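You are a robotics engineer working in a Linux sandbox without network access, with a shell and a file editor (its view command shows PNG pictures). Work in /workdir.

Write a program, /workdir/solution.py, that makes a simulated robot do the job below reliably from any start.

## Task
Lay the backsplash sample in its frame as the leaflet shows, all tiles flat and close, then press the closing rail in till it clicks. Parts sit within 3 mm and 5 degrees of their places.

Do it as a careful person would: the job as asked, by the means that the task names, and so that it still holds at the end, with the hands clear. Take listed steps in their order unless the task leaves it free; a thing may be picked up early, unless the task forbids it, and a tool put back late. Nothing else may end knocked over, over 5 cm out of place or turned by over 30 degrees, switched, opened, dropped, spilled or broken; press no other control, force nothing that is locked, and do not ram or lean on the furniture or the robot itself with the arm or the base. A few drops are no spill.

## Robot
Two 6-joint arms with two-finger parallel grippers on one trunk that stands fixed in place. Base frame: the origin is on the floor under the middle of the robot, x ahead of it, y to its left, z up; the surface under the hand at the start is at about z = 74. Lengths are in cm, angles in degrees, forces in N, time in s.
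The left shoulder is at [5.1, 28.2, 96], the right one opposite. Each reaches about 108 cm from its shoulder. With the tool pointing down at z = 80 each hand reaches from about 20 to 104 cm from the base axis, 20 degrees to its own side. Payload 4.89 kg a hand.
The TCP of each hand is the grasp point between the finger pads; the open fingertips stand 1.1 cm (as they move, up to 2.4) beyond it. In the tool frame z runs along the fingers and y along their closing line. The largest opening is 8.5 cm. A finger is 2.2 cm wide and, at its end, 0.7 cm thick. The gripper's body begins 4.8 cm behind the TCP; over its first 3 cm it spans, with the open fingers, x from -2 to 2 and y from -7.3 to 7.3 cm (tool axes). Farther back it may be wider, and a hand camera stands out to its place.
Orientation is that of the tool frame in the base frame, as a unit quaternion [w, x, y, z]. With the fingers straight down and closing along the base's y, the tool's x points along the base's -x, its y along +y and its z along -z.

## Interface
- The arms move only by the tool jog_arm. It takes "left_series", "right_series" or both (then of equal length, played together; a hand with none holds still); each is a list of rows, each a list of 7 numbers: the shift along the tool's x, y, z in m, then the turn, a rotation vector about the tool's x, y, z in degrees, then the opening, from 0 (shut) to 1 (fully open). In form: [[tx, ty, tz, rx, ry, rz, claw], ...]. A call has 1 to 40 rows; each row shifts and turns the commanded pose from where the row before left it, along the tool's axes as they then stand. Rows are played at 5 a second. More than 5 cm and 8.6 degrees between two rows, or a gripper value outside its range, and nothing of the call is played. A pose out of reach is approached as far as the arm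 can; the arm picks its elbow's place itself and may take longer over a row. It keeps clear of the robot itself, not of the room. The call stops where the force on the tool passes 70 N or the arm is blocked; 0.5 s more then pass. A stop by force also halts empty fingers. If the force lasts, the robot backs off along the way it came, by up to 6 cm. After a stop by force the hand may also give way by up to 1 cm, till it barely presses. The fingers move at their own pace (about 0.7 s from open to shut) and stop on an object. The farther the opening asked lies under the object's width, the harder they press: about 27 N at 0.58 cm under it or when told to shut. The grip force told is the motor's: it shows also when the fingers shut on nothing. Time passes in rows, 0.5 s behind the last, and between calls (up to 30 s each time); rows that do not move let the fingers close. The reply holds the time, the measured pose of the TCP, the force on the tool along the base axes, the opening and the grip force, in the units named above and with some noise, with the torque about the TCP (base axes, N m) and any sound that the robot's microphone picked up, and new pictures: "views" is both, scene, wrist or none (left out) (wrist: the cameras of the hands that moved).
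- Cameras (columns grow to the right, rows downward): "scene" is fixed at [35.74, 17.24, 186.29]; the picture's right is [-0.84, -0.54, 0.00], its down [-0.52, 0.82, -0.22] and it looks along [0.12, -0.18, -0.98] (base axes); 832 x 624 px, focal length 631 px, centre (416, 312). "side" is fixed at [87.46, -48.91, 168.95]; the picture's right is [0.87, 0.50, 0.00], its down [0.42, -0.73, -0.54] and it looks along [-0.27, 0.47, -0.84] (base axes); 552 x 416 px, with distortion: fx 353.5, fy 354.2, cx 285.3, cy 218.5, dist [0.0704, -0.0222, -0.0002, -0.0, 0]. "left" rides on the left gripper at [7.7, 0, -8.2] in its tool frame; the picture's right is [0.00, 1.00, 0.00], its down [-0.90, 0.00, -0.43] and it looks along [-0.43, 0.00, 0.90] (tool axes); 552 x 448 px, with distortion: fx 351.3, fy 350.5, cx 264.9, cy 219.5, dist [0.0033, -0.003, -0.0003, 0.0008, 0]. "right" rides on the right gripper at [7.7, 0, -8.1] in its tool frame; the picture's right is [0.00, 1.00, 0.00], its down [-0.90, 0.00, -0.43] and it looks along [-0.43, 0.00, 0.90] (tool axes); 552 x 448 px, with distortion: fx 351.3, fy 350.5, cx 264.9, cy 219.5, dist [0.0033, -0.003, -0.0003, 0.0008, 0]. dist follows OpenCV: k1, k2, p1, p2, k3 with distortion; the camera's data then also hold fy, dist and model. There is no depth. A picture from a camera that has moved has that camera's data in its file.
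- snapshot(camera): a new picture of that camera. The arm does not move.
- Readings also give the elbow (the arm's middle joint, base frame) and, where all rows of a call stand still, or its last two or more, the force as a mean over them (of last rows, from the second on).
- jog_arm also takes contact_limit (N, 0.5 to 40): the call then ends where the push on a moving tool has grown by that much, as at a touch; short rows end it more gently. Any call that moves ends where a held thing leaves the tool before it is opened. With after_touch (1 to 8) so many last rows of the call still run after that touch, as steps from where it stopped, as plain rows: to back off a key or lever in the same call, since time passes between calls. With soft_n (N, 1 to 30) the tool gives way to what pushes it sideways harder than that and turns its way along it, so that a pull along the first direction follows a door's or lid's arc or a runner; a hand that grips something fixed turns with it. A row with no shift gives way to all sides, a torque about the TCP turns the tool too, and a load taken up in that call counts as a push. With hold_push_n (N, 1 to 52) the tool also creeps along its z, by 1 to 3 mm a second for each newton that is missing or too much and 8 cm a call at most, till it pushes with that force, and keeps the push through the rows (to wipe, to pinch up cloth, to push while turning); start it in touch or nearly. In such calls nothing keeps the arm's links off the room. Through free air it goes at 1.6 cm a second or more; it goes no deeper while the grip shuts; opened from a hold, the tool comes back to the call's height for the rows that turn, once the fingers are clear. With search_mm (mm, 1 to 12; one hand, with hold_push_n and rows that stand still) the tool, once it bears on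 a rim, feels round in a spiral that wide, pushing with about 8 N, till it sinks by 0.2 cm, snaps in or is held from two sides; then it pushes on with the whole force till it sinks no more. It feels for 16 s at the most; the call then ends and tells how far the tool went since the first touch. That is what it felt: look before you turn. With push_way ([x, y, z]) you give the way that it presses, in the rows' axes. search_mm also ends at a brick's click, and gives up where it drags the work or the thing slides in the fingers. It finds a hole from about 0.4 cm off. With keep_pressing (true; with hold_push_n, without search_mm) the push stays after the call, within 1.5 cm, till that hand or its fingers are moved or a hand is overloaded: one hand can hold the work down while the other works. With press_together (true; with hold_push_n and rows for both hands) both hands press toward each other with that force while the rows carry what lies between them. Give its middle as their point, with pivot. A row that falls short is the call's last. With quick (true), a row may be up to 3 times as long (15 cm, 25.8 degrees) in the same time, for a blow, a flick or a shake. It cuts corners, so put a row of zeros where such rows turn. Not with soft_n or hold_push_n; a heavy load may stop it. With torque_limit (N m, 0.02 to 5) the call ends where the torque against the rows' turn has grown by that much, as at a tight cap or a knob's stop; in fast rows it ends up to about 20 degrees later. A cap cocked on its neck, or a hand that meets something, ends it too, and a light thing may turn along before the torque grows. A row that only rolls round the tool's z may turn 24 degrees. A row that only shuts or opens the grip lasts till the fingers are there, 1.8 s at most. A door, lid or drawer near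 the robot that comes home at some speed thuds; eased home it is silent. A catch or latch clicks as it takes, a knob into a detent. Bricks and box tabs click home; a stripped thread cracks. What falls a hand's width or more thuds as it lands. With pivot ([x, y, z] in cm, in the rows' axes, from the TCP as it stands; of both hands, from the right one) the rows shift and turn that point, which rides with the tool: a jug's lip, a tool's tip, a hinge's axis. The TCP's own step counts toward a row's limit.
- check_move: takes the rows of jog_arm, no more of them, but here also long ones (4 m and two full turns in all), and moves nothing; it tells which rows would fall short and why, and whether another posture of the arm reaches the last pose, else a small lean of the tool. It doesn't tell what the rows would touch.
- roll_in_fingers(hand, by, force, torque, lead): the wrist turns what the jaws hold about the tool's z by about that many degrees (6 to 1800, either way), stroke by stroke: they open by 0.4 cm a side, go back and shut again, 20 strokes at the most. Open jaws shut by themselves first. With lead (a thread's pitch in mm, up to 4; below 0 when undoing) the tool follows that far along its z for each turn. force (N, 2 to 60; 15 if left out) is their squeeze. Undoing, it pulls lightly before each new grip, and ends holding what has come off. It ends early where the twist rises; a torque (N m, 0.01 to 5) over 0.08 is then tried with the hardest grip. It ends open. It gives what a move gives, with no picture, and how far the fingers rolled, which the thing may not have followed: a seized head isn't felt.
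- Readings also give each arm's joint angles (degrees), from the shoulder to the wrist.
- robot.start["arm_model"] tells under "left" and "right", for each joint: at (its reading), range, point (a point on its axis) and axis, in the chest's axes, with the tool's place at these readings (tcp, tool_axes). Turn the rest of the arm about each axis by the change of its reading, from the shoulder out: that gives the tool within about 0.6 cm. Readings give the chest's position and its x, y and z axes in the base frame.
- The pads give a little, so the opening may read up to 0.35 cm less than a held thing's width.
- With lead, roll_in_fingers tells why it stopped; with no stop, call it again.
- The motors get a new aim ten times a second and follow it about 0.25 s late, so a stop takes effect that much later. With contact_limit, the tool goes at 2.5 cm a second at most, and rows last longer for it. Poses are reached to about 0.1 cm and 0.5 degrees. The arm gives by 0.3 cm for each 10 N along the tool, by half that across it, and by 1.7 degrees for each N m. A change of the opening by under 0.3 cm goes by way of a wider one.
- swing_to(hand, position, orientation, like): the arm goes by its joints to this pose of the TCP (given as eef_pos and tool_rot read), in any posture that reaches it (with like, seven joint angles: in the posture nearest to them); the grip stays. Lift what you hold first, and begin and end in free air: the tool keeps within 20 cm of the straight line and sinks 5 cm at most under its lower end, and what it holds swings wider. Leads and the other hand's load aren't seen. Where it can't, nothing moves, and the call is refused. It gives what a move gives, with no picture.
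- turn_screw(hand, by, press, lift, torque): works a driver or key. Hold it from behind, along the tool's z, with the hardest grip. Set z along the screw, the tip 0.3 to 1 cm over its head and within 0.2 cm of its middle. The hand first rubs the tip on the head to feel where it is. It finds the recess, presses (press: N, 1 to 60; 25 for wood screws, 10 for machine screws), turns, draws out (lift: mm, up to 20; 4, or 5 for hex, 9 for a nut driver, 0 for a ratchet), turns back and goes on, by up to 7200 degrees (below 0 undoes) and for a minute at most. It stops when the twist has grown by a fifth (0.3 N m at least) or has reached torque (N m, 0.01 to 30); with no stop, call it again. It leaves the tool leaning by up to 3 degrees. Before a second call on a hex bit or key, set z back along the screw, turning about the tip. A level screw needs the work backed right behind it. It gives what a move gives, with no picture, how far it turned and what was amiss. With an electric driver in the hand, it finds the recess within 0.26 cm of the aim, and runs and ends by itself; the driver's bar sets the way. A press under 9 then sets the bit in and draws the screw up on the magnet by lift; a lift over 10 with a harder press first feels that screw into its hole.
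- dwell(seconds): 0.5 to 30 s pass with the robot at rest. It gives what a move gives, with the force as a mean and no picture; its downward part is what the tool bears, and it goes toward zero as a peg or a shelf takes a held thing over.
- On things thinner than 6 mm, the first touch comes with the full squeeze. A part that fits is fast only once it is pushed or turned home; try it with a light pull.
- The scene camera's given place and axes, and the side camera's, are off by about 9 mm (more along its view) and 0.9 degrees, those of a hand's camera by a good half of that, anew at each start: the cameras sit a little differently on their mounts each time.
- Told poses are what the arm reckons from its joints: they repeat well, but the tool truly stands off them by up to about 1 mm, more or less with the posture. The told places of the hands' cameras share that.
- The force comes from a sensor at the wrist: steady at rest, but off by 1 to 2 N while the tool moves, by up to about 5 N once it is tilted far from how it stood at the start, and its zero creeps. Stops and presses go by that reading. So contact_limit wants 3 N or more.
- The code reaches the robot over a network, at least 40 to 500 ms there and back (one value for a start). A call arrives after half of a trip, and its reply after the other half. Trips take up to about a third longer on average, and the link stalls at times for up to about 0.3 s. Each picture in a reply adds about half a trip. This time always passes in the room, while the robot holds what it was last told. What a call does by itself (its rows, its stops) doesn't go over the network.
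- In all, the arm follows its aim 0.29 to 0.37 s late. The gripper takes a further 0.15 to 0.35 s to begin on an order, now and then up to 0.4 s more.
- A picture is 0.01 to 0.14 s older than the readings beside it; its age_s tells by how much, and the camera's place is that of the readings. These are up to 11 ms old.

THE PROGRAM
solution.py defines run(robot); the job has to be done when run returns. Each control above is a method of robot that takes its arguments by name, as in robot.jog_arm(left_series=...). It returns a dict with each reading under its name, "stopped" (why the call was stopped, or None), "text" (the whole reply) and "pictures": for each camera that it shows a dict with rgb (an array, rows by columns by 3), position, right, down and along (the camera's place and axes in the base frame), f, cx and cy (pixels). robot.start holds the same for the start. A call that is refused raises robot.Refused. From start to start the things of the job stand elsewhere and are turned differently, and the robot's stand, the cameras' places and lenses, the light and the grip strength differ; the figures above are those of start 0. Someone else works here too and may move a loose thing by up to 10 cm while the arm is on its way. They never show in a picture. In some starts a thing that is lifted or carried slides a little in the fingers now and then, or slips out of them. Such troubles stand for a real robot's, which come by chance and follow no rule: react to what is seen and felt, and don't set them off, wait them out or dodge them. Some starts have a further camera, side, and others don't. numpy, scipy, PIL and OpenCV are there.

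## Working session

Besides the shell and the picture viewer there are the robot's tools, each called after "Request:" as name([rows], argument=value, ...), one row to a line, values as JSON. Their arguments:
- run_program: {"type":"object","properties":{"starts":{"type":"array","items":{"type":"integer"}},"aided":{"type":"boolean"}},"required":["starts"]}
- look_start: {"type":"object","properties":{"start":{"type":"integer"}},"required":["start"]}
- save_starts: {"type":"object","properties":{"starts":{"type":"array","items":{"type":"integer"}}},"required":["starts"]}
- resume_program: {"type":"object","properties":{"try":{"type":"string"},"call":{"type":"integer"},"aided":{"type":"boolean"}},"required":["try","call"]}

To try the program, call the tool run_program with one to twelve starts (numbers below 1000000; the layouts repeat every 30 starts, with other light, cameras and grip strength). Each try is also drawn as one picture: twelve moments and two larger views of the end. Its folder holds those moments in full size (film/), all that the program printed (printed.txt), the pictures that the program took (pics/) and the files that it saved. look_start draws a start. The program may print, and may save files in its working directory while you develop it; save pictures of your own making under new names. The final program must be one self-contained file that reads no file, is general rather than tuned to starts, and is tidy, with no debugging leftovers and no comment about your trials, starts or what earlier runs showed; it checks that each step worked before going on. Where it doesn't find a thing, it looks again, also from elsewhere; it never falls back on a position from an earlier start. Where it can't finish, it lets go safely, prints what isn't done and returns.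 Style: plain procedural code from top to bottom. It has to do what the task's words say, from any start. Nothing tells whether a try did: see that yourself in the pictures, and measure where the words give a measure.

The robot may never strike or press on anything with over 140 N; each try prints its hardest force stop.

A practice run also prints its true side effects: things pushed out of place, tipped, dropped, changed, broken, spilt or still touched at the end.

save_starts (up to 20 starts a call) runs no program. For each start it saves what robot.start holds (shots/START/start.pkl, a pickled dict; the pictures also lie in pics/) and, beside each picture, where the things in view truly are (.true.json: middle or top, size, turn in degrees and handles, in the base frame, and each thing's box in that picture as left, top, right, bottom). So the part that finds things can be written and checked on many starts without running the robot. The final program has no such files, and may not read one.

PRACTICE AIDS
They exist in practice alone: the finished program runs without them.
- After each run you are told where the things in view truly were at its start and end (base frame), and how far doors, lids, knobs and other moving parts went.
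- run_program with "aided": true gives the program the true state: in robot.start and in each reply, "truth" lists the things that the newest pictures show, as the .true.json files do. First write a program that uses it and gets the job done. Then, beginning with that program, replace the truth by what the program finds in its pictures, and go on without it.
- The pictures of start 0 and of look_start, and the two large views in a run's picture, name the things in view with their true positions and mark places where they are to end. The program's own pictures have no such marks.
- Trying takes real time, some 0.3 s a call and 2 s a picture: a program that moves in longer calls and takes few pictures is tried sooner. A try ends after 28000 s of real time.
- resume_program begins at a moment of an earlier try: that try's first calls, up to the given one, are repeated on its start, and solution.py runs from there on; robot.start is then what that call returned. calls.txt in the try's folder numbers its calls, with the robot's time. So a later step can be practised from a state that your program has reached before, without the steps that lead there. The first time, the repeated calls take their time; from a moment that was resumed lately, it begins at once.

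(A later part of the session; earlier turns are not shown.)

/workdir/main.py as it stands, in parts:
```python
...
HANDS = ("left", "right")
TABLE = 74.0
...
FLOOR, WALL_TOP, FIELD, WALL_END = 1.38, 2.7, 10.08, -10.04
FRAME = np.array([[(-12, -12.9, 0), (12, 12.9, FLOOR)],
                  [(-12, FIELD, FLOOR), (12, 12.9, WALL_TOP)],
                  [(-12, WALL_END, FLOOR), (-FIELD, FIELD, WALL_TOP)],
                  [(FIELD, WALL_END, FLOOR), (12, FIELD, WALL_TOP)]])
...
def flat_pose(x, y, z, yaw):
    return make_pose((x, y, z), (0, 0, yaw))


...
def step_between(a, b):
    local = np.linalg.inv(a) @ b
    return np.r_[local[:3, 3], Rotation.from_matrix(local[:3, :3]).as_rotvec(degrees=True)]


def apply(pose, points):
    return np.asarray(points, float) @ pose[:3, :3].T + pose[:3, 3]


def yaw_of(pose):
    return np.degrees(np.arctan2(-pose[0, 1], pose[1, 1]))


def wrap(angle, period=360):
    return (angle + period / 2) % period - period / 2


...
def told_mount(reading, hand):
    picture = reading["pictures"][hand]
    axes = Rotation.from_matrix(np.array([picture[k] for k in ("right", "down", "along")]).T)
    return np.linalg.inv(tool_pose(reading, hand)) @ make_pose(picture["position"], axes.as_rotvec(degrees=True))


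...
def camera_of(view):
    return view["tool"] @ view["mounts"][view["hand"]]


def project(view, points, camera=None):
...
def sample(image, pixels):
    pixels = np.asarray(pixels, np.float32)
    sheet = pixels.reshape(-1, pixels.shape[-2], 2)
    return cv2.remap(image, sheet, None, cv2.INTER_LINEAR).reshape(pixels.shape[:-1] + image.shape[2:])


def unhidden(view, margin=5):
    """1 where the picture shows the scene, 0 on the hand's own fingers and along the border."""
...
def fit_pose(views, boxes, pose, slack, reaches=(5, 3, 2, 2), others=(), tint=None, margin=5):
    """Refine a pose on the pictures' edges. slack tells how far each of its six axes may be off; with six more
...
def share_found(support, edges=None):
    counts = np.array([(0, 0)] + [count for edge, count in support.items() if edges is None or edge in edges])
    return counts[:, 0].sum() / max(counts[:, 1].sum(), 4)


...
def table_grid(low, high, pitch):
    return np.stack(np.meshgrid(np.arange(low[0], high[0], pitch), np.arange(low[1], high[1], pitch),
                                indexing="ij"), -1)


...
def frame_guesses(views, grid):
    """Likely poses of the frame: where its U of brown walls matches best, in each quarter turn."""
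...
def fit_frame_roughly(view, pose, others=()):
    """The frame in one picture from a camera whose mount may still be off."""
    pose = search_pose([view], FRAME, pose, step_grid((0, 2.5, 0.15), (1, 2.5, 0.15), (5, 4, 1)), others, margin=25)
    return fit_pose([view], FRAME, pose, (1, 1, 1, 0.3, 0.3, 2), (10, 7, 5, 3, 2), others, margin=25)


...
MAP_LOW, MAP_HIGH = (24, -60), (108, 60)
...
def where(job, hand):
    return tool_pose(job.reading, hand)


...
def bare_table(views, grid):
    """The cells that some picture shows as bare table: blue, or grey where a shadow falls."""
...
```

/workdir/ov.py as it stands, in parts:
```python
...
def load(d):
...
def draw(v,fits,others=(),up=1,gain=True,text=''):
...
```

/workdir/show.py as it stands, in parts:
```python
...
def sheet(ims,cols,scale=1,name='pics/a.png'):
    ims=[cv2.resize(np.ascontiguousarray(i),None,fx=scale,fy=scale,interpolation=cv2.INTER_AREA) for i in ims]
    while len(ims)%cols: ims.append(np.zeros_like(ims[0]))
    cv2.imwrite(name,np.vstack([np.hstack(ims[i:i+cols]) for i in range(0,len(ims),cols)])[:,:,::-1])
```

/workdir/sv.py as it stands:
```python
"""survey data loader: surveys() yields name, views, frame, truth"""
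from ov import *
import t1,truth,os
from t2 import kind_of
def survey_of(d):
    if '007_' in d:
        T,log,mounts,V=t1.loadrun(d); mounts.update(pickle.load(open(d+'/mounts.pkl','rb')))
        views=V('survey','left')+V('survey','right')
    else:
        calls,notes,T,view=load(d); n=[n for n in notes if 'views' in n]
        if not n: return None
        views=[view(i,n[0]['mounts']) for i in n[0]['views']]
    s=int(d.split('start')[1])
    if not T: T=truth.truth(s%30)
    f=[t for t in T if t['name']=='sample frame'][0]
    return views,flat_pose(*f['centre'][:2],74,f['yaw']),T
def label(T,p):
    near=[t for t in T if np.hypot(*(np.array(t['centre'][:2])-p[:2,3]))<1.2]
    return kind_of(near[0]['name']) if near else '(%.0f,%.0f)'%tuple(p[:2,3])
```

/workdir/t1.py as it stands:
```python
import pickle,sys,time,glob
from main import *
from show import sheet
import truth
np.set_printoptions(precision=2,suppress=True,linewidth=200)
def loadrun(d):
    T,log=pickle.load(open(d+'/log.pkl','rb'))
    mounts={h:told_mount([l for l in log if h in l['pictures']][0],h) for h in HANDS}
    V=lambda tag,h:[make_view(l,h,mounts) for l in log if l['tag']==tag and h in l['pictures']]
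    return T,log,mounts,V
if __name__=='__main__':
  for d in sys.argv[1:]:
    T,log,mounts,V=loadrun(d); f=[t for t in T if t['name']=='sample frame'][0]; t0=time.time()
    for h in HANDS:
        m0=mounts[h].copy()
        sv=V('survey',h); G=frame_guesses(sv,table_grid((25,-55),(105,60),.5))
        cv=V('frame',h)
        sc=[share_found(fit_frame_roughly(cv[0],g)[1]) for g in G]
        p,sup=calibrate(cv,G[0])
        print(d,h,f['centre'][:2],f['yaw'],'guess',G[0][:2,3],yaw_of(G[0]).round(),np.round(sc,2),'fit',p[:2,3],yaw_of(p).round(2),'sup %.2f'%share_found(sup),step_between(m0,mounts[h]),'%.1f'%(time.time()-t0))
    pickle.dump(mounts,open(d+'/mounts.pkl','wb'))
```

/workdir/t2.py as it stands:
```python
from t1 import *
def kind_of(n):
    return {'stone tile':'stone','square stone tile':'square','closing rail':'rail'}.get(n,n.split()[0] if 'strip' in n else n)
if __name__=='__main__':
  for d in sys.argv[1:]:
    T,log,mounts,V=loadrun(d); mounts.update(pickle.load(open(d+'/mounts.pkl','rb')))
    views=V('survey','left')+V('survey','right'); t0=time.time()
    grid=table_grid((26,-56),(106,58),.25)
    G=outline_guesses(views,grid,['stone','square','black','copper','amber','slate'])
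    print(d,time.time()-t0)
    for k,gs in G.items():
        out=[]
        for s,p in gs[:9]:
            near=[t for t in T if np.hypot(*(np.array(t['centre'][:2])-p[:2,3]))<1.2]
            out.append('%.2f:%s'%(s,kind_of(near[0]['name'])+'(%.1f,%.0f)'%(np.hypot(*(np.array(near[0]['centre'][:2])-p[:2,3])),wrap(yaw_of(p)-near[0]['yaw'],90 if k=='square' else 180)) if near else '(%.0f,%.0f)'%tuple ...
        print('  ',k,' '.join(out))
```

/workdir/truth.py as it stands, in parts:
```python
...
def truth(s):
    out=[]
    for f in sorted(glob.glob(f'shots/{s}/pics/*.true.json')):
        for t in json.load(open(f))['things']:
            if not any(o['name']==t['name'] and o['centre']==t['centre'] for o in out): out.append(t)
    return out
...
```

View /workdir/pics/a.png

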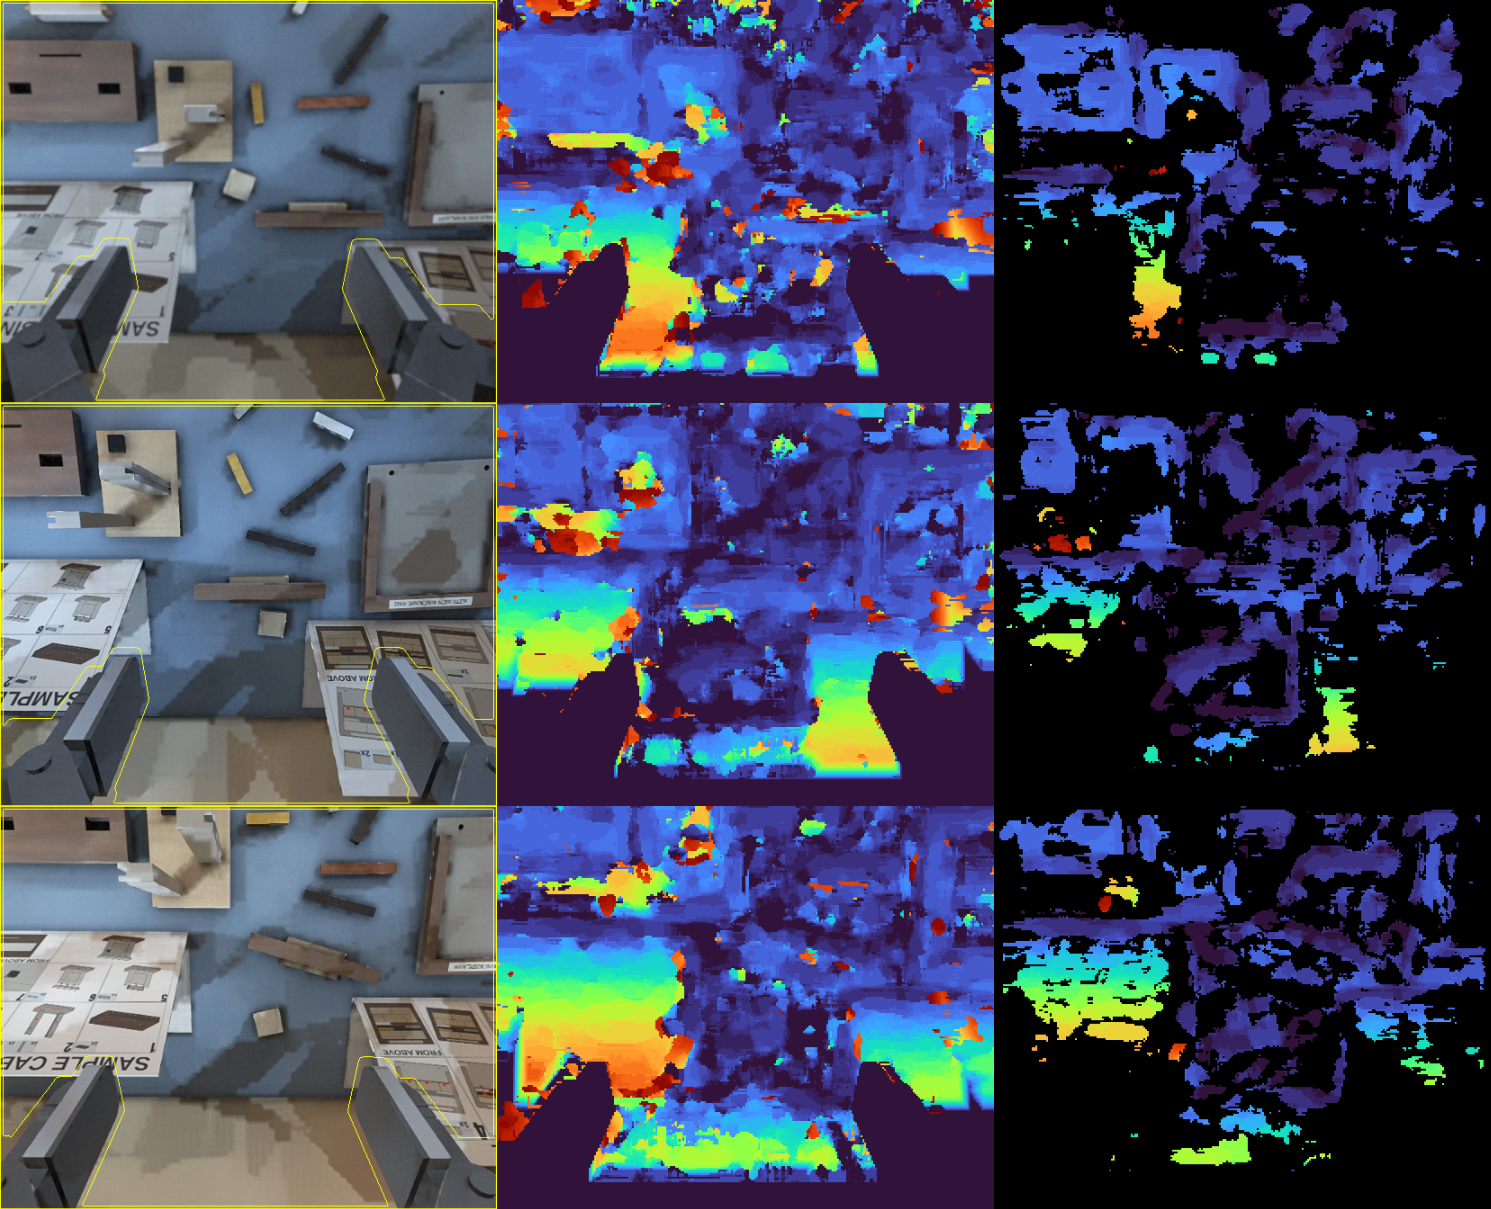

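```bash
cd /workdir && cat > t9.py <<'E'
from sv import *
import time
def data(d):
    calls,notes,T,view=load(d); m=notes[-1]['mounts']
    svy=[view(i,m) for i in notes[0]['svy']]; high=[view(i,m) for i in notes[1]['high']]
    return svy,high,notes[-1]['frame'],T
LOW,HIGH=(24,-70),(110,70)
def surface_heights(view, partners):
    """For every other pixel, the greatest height at which it matches pictures taken a little to the side."""
    camera = camera_of(view)
    rows, columns = np.mgrid[:view["log"].shape[0]:2, :view["log"].shape[1]:2]
    rays = np.stack([(columns - view["centre"][0]) / view["focal"][0], (rows - view["centre"][1]) / view["focal"][1],
                     np.ones(rows.shape)], -1) @ camera[:3, :3].T
    rays /= -rays[..., 2:]
    heights = np.arange(TABLE - 0.5, TABLE + 30, 0.7)
    pictures = [(other, cv2.GaussianBlur(other["log"], (0, 0), 1), unhidden(other)) for other in [view] + partners]
    costs = []
    for z in heights:
        points = camera[:3, 3] + rays * (camera[2, 3] - z)
        seen = [(sample(log, pixels), sample(mask, pixels) > 0.99) for other, log, mask in pictures for pixels in [project(other, points)]]
        if not costs:
            gains = [np.median((log - seen[0][0])[mask & seen[0][1]], 0) for log, mask in seen[1:]]
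        cost = sum(np.where(mask & seen[0][1], np.minimum(np.abs(log - gain - seen[0][0]).max(-1), 0.3), 0.1)
                   for (log, mask), gain in zip(seen[1:], gains))
        costs.append(cv2.blur(cost.astype('f'), (5, 5)) / len(partners))
    costs = np.array(costs)
    least = costs.min(0)
    top = np.where(costs < 1.3 * least + 0.005, heights[:, None, None], 0).max(0)
    return np.where(least < 0.06, top, 999).astype('f'), least
if __name__=='__main__':
    ims=[]
    for d in sys.argv[1:]:
        svy,high,F,T=data(d); t0=time.time()
        for k in (2,):
            best,least=surface_heights(high[k],[h for j,h in enumerate(high[:3]) if j!=k])
            c=cv2.applyColorMap(np.uint8(np.clip((best-73)*7.3,0,255)),cv2.COLORMAP_TURBO)[:,:,::-1]*(best<900)[...,None]
            l=cv2.applyColorMap(np.uint8(np.clip(least*2000,0,255)),cv2.COLORMAP_TURBO)[:,:,::-1]
            ims+=[draw(high[k],[]),cv2.resize(c,None,fx=2,fy=2,interpolation=0),cv2.resize(l,None,fx=2,fy=2,interpolation=0)]
        print(time.time()-t0)
    sheet(ims,3,0.8)
E
python3 t9.py 014_start2 014_start12 014_start41
```

```text
1.0117995738983154
0.9682059288024902
0.9358558654785156
```

View /workdir/pics/a.png

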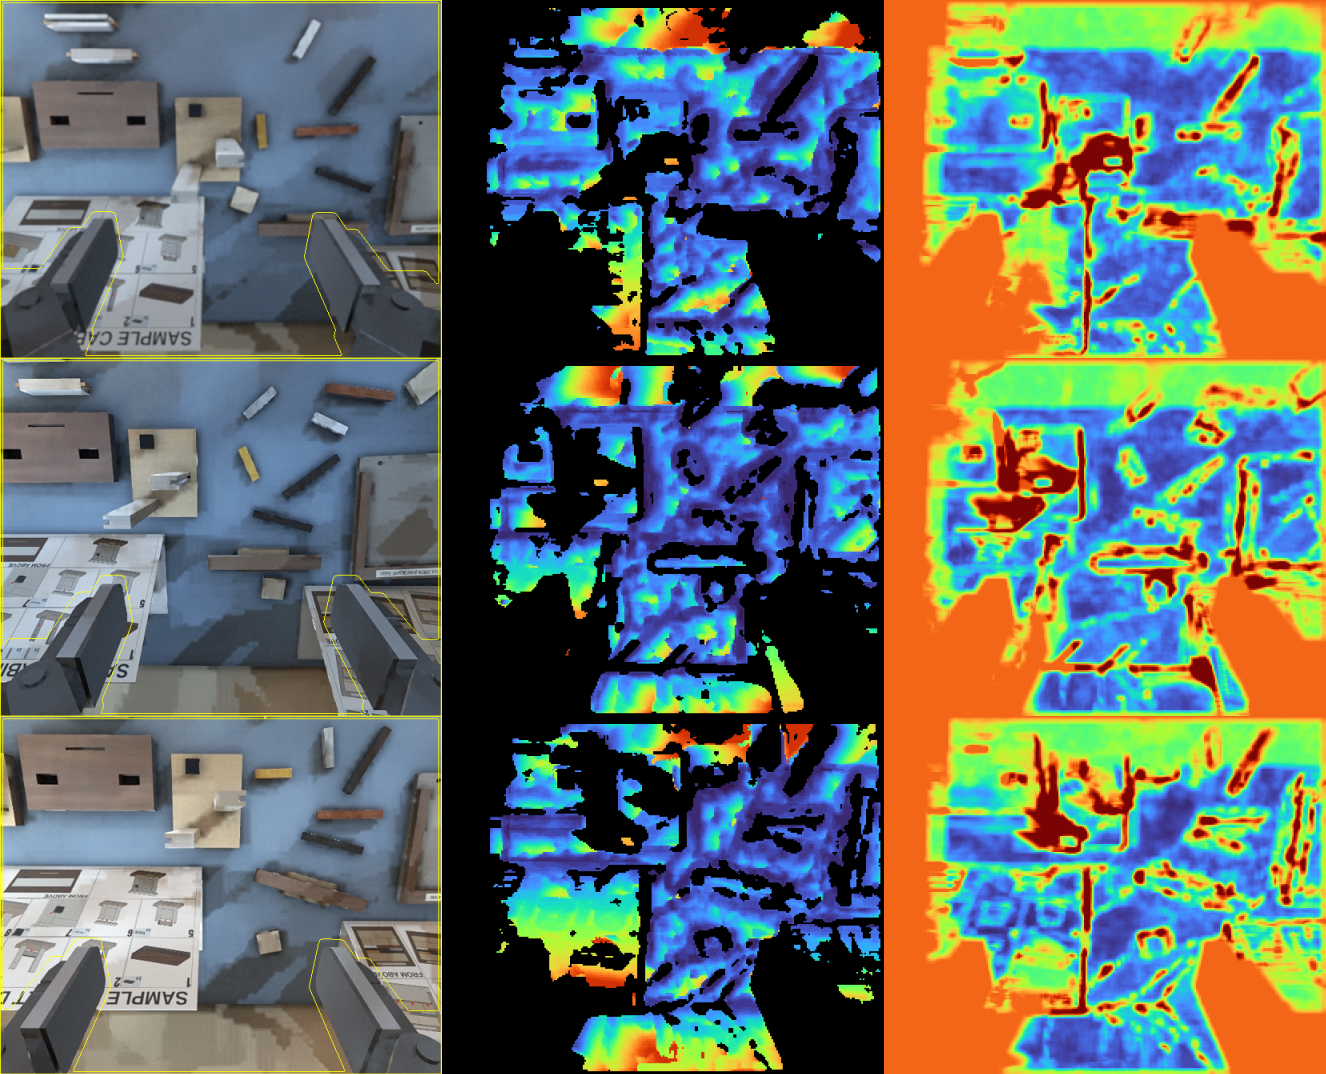

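```bash
cd /workdir && cat > t10.py <<'E'
from t9 import *
def bare_pixels(view):
    """Which pixels show bare table: blue, or grey where a shadow falls."""
    log, seen = view["log"][::2, ::2], unhidden(view)[::2, ::2] > 0.99
    red, blueness = log[..., 0], log[..., 2] - log[..., 0]
    typical = seen & (blueness >= np.percentile(blueness[seen], 75))
    blueness = blueness / max(np.median(blueness[typical]), 0.2)
    dark = red < np.median(red[typical]) + 0.2
    return ndimage.binary_opening(seen & ((dark & (blueness > -0.15)) | (blueness > 0.5)), iterations=2)
def carve(views, tops):
    grid = table_grid(LOW, HIGH, 1.0); H=np.full(grid.shape[:2],30.)
    for z in range(29,-1,-1):
        points=np.concatenate([grid,np.full(grid.shape[:2]+(1,),TABLE+z+.5)],-1)
        for v,t in zip(views,tops):
            s=cv2.remap(t,(project(v,points)/2).astype('f'),None,cv2.INTER_NEAREST,borderValue=999)
            H[s<TABLE+z+.5]=z
    return H
def paint(H,T):
    c=cv2.applyColorMap(np.uint8(np.clip(H*8.5,0,255)),cv2.COLORMAP_TURBO)[:,:,::-1]
    c=cv2.resize(c,None,fx=5,fy=5,interpolation=0).copy()
    for t in T:
        p=flat_pose(*t['centre'][:2],0,t['yaw']); a,b=t['size'][0]/2,t['size'][1]/2
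        if 'stile' in t['name']: b=.95
        P=apply(p,[(a,b,0),(a,-b,0),(-a,-b,0),(-a,b,0)])[:,:2]
        cv2.polylines(c,[np.int32((P-LOW+.5)[:,::-1]*5)],True,(255,255,255),1)
    return c[::-1,::-1]
if __name__=='__main__':
    ims=[]
    for d in sys.argv[1:]:
        svy,high,F,T=data(d); t0=time.time()
        V=svy+high; tops=[np.where(bare_pixels(v),TABLE,999).astype('f') for v in V]
        ims.append(paint(carve(V,tops),T))
        for k in range(6):
            g=high[k//3*3:k//3*3+3]
            tops[6+k]=np.minimum(tops[6+k],cv2.dilate(surface_heights(high[k],[h for h in g if h is not high[k]])[0],np.ones((3,3))))
        ims.append(paint(carve(V,tops),T)); print(time.time()-t0)
    sheet(ims,2,1)
E
python3 t10.py 014_start2 014_start12 014_start41
```

```text
7.810001611709595
7.54781174659729
7.317572832107544
```

View /workdir/pics/a.png

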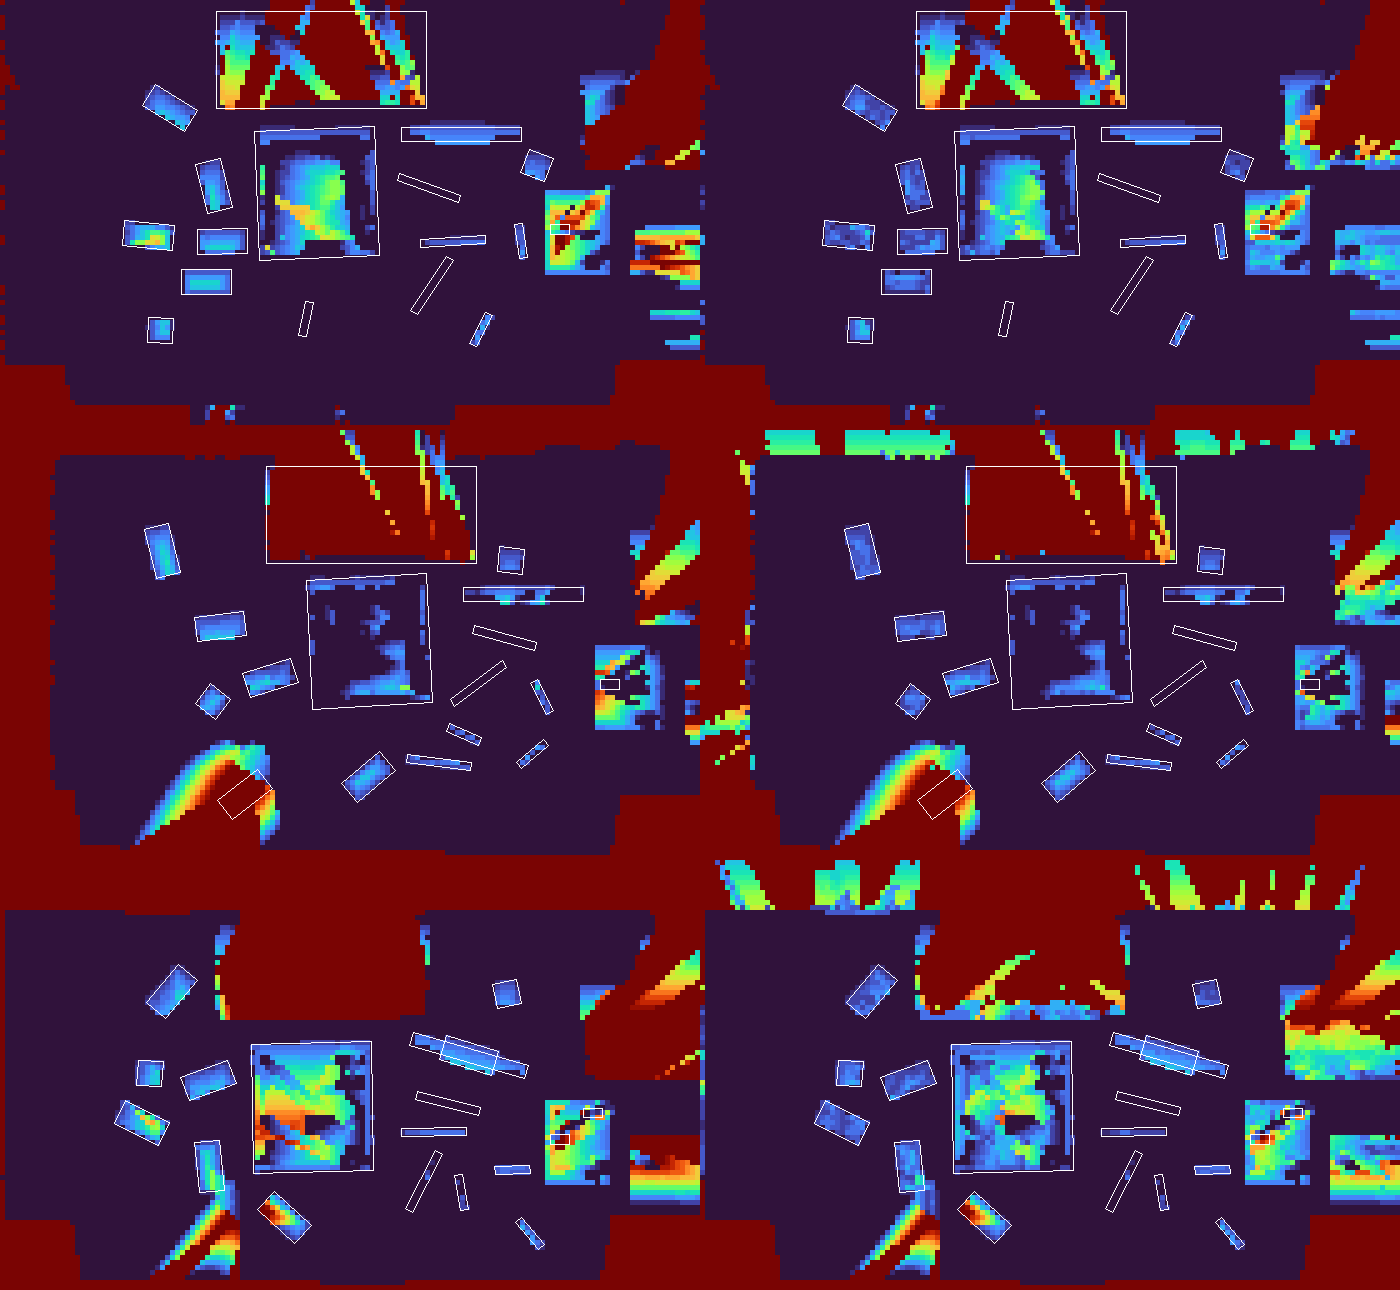

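```bash
cd /workdir && cat > t11.py <<'E'
from t10 import *
def blue_pixels(view):
    log, seen = view["log"][::2, ::2], unhidden(view)[::2, ::2] > 0.99
    red, blueness = log[..., 0], log[..., 2] - log[..., 0]
    typical = seen & (blueness >= np.percentile(blueness[seen], 75))
    blue = seen & (blueness > 0.45 * max(np.median(blueness[typical]), 0.2)) & (red < np.median(red[typical]) + 0.35)
    return ndimage.binary_opening(blue, iterations=2)
def surface_heights(view, partners):
    camera = camera_of(view)
    rows, columns = np.mgrid[:view["log"].shape[0]:2, :view["log"].shape[1]:2]
    rays = np.stack([(columns - view["centre"][0]) / view["focal"][0], (rows - view["centre"][1]) / view["focal"][1],
                     np.ones(rows.shape)], -1) @ camera[:3, :3].T
    rays /= -rays[..., 2:]
    heights = np.arange(TABLE, TABLE + 30, 0.6)
    pictures = [np.where(unhidden(other)[..., None] > 0, cv2.GaussianBlur(other["log"], (0, 0), 1.2), np.nan) for other in [view] + partners]
    own = pictures[0][::2, ::2]
    costs = []
    for z in heights:
        points = camera[:3, 3] + rays * (camera[2, 3] - z)
        gaps = [sample(log, project(other, points)) - own for other, log in zip(partners, pictures[1:])]
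        if not costs:
            gains = [np.nanmedian(gap, (0, 1)) for gap in gaps]
        gaps = [cv2.blur(np.fmin(np.abs(gap - gain).max(-1), 0.3), (5, 5)) for gap, gain in zip(gaps, gains)]
        costs.append(np.sort(gaps, 0)[:2].mean(0))
    costs = np.array(costs)
    least = costs.min(0)
    top = np.where(costs < 1.3 * least + 0.005, heights[:, None, None], 0).max(0)
    return cv2.dilate(np.where(least < 0.06, top, 999).astype('f'), np.ones((3, 3)))
if __name__=='__main__':
    ims=[]
    for d in sys.argv[1:]:
        svy,high,F,T=data(d); t0=time.time()
        V=svy+high; tops=[np.where(blue_pixels(v),TABLE,999).astype('f') for v in V]
        for k in range(12):
            if V[k]['hand']=='left': continue
            tops[k]=np.minimum(tops[k],surface_heights(V[k],[h for h in V if h is not V[k] and h['hand']==V[k]['hand']]))
        H=carve(V,tops); H[bare_table(V,table_grid(LOW,HIGH,1.))&False]=0
        ims.append(paint(H,T)[:,280:]); print(time.time()-t0)
    sheet(ims,3,1)
E
python3 t11.py 014_start2 014_start12 014_start41 014_start8 014_start17 014_start27 2>&1 | grep -v Warn
```

```text
26.58518934249878
23.74651575088501
20.011840105056763
15.06035566329956
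14.541216850280762
14.108427286148071
```

View /workdir/pics/a.png

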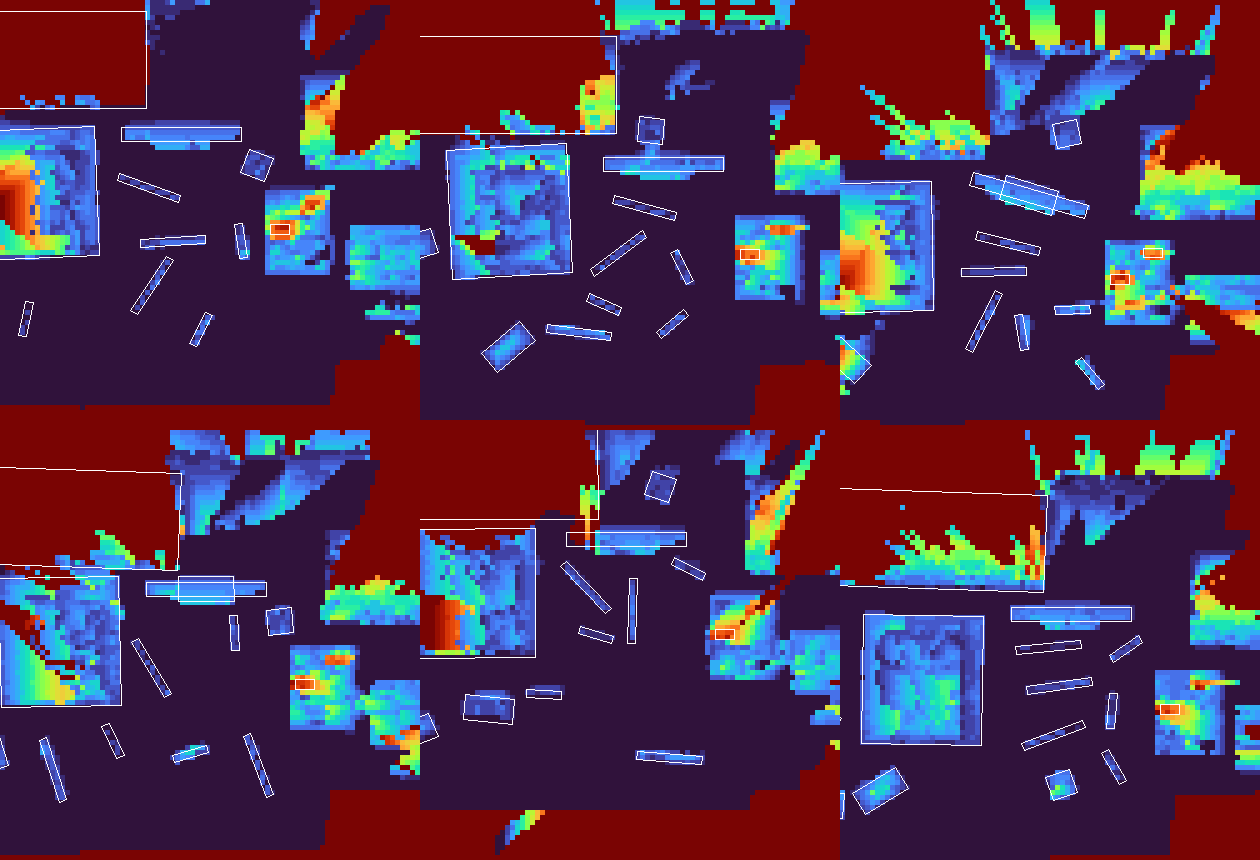

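```bash
cd /workdir && cat > t12.py <<'E'
from t9 import *
def told_views(d):
    calls,notes,T,view=load(d)
    m={}
    for h in HANDS:
        c=[c for c in calls if h in c['pictures']][0]; m[h]=told_mount(c,h)
    idx=[i for i,c in enumerate(calls) if i and c['pictures']][:6]
    if not T: T=truth.truth(int(d.split('start')[1])%30)
    return [view(i,m) for i in idx],T
def label_seen(view,pose):
    line=lambda v,z: project(view,apply(pose,[(u,v,z) for u in np.linspace(-5,5,15)]))
    a,b=line(11.5,WALL_TOP),line(5,FLOOR); m=unhidden(view)
    ok=(sample(m,a)>.99)
    return np.percentile(sample(view['log'],a[ok])[:,2],75)-np.median(view['log'][:200,:,0]) if ok.sum()>4 else np.nan
for d in sorted(glob.glob('runs/01[34]_*'))+['runs/012_start6']:
    V,T=told_views(d); f=[t for t in T if t['name']=='sample frame'][0]
    out=[]
    for g in frame_guesses(V,table_grid(MAP_LOW,MAP_HIGH,.5)):
        fits=[fit_frame_roughly(v,g) for v in V]
        e=sum(good for p,s in fits for good,_ in s.values()); n=sum(a for p,s in fits for _,a in s.values())
        l=[label_seen(v,p) for v,(p,s) in zip(V,fits)]
        out.append('%4.0f d%.1f e%3d/%3d l%5.2f'%(wrap(yaw_of(g)-f['yaw']),np.hypot(*(g[:2,3]-f['centre'][:2])),e,n,np.nanmedian(l)))
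    print(d[5:].ljust(12),' | '.join(out))
E
python3 t12.py 2>&1 | grep -v -i warn
```

```text
013_start10    -1 d0.7 e536/640 l 0.71 |  179 d0.7 e420/660 l 0.38 |   87 d1.3 e363/588 l-0.20 |  -89 d1.4 e382/551 l-0.10
013_start20     1 d0.3 e553/679 l 0.44 | -179 d0.3 e487/687 l 0.35 |  -91 d0.4 e378/600 l-0.19 |   89 d0.9 e382/614 l-0.08
013_start26    -2 d0.6 e451/625 l 0.69 |  178 d0.6 e462/648 l 0.40 |   90 d1.2 e329/574 l 0.01 |  -90 d0.3 e321/586 l-0.22
013_start3      1 d0.6 e495/651 l 0.55 | -179 d0.6 e454/673 l 0.43 |  -87 d1.3 e403/592 l-0.28 |   85 d0.9 e348/579 l-0.01
014_start12    -1 d1.1 e515/653 l 0.67 |  179 d1.1 e497/670 l 0.36 |   91 d1.5 e347/596 l-0.03 |  -89 d1.8 e391/594 l-0.11
014_start13    -1 d0.7 e520/641 l 0.65 |  179 d1.3 e488/642 l 0.24 |  -89 d1.2 e393/583 l-0.12 |   91 d23.1 e173/431 l-0.22
014_start17   178 d0.4 e448/686 l 0.41 |    2 d0.9 e490/648 l 0.62 |   86 d0.9 e336/581 l-0.20 |  -90 d1.0 e361/624 l-0.45
014_start19    -2 d0.9 e504/623 l 0.31 |  178 d0.6 e435/636 l 0.38 |   90 d0.3 e298/565 l-0.04 |  -90 d1.2 e396/585 l-0.11
014_start2      0 d0.3 e485/633 l 0.90 |   92 d22.6 e254/523 l-0.19 | -180 d2.2 e449/657 l 0.46 |  -88 d28.1 e235/545 l 0.70
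014_start26    -2 d0.6 e479/629 l 0.55 |  178 d0.6 e459/653 l 0.39 |   90 d1.2 e340/574 l 0.01 |  -90 d0.3 e344/588 l-0.17
014_start27    -1 d0.7 e470/592 l 0.42 |  179 d0.7 e444/633 l 0.45 |  -89 d1.1 e336/574 l-0.15 |   91 d1.4 e319/565 l-0.17
014_start37     0 d0.4 e506/643 l 0.58 |   88 d22.7 e159/446 l-0.10 | -176 d34.7 e182/365 l-0.13 |  -84 d0.5 e394/593 l-0.12
014_start41     1 d0.7 e465/553 l 0.77 | -179 d0.5 e444/587 l 0.13 |   89 d0.5 e361/571 l-0.03 |  -87 d0.7 e335/536 l-0.04
014_start5     -0 d0.2 e543/589 l 0.77 | -180 d2.6 e507/608 l 0.52 |   88 d0.7 e381/558 l-0.10 |  -88 d0.5 e367/527 l-0.28
014_start54     2 d0.2 e301/373 l 0.40 | -178 d2.2 e277/413 l 0.60 |   90 d1.3 e231/434 l 0.01 |  -70 d37.5 e139/433 l-0.35
014_start8     -3 d0.8 e508/672 l 0.66 | -179 d0.8 e472/690 l 0.38 |   89 d1.6 e334/610 l 0.01 |  -87 d1.1 e384/592 l-0.22
012_start6     -1 d0.1 e481/646 l 0.78 |  179 d0.1 e427/677 l 0.33 |  -89 d0.4 e369/578 l-0.07 |   87 d0.7 e319/606 l-0.02
```

```bash
cd /workdir && python3 - <<'E'
s=open('t12.py').read()
a=s.index('def label_seen'); b=s.index('for d in sorted')
s=s[:a]+'''def label_seen(view,pose):
    blue=[]
    for us in (np.linspace(-5,5,15),(-11.3,-10.8,-10.3,-9.8,9.8,10.3,10.8,11.3)):
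        pixels=project(view,apply(pose,[(u,11.5,WALL_TOP) for u in us]))
        blue.append(sample(view['log'],pixels)[sample(unhidden(view,15),pixels)>.99,2])
    return np.percentile(blue[0],70)-np.median(blue[1]) if min(map(len,blue))>2 else np.nan
'''+s[b:]
s=s.replace("l%5.2f'%(","l%5.2f/%d'%(").replace("np.nanmedian(l)))","np.nanmedian(l),np.isfinite(l).sum()))")
open('t12.py','w').write(s)
E
python3 t12.py 2>&1 | grep -v -i warn
```

```text
013_start10    -1 d0.7 e536/640 l 0.77/4 |  179 d0.7 e420/660 l 0.03/2 |   87 d1.3 e363/588 l-0.16/4 |  -89 d1.4 e382/551 l 0.10/5
013_start20     1 d0.3 e553/679 l 0.69/5 | -179 d0.3 e487/687 l 0.03/2 |  -91 d0.4 e378/600 l-0.09/4 |   89 d0.9 e382/614 l 0.08/5
013_start26    -2 d0.6 e451/625 l 0.78/3 |  178 d0.6 e462/648 l 0.05/2 |   90 d1.2 e329/574 l 0.01/4 |  -90 d0.3 e321/586 l-0.03/4
013_start3      1 d0.6 e495/651 l 0.79/5 | -179 d0.6 e454/673 l 0.21/2 |  -87 d1.3 e403/592 l-0.08/3 |   85 d0.9 e348/579 l 0.17/4
014_start12    -1 d1.1 e515/653 l 0.73/5 |  179 d1.1 e497/670 l 0.06/2 |   91 d1.5 e347/596 l 0.03/5 |  -89 d1.8 e391/594 l-0.12/3
014_start13    -1 d0.7 e520/641 l 0.89/5 |  179 d1.3 e488/642 l 0.10/3 |  -89 d1.2 e393/583 l-0.08/3 |   91 d23.1 e173/431 l 0.05/3
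014_start17   178 d0.4 e448/686 l 0.04/3 |    2 d0.9 e490/648 l 0.81/3 |   86 d0.9 e336/581 l-0.15/4 |  -90 d1.0 e361/624 l-0.08/4
014_start19    -2 d0.9 e504/623 l 0.54/4 |  178 d0.6 e435/636 l 0.07/2 |   90 d0.3 e298/565 l-0.01/4 |  -90 d1.2 e396/585 l-0.01/3
014_start2      0 d0.3 e485/633 l 0.88/3 |   92 d22.6 e254/523 l 0.10/4 | -180 d2.2 e449/657 l 0.09/4 |  -88 d28.1 e235/545 l 0.90/3
014_start26    -2 d0.6 e479/629 l 0.77/4 |  178 d0.6 e459/653 l 0.05/2 |   90 d1.2 e340/574 l 0.01/4 |  -90 d0.3 e344/588 l-0.05/4
014_start27    -1 d0.7 e470/592 l 0.77/4 |  179 d0.7 e444/633 l 0.12/2 |  -89 d1.1 e336/574 l 0.06/4 |   91 d1.4 e319/565 l-0.07/4
014_start37     0 d0.4 e506/643 l 0.74/4 |   88 d22.7 e159/446 l 0.03/3 | -176 d34.7 e182/365 l-0.18/3 |  -84 d0.5 e394/593 l-0.01/3
014_start41     1 d0.7 e465/553 l 0.90/4 | -179 d0.5 e444/587 l-0.10/2 |   89 d0.5 e361/571 l 0.08/3 |  -87 d0.7 e335/536 l-0.08/4
014_start5     -0 d0.2 e543/589 l 0.92/4 | -180 d2.6 e507/608 l 0.05/3 |   88 d0.7 e381/558 l-0.02/3 |  -88 d0.5 e367/527 l-0.15/2
014_start54     2 d0.2 e301/373 l 0.63/2 | -178 d2.2 e277/413 l 0.42/2 |   90 d1.3 e231/434 l-0.02/2 |  -70 d37.5 e139/433 l-0.18/3
014_start8     -3 d0.8 e508/672 l 0.85/4 | -179 d0.8 e472/690 l 0.04/2 |   89 d1.6 e334/610 l 0.08/5 |  -87 d1.1 e384/592 l-0.12/4
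012_start6     -1 d0.1 e481/646 l 0.98/4 |  179 d0.1 e427/677 l 0.05/2 |  -89 d0.4 e369/578 l 0.25/5 |   87 d0.7 e319/606 l-0.06/4
```

```bash
cd /workdir && cat > t13.py <<'E'
from t9 import *
ims=[]
for d,k in (('014_start19',4),('014_start37',0)):
    calls,notes,T,view=load(d); m=notes[-1]['mounts']
    idx=[i for i,c in enumerate(calls) if i and c['pictures']][12:]
    for i in idx[k:k+4]:
        v=view(i,m); p,s=fit_pose([v],FRAME,notes[-1]['frame'],(.1,.1,0,0,0,.5),(3,2))
        ims.append(draw(v,[(FRAME,notes[-1]['frame'])],text='%s %s %.2f'%(v['hand'],step_between(notes[-1]['frame'],p)[[0,1,5]],share_found(s))))
sheet(ims,4,0.75)
E
python3 t13.py
```

```text
(no output)
```

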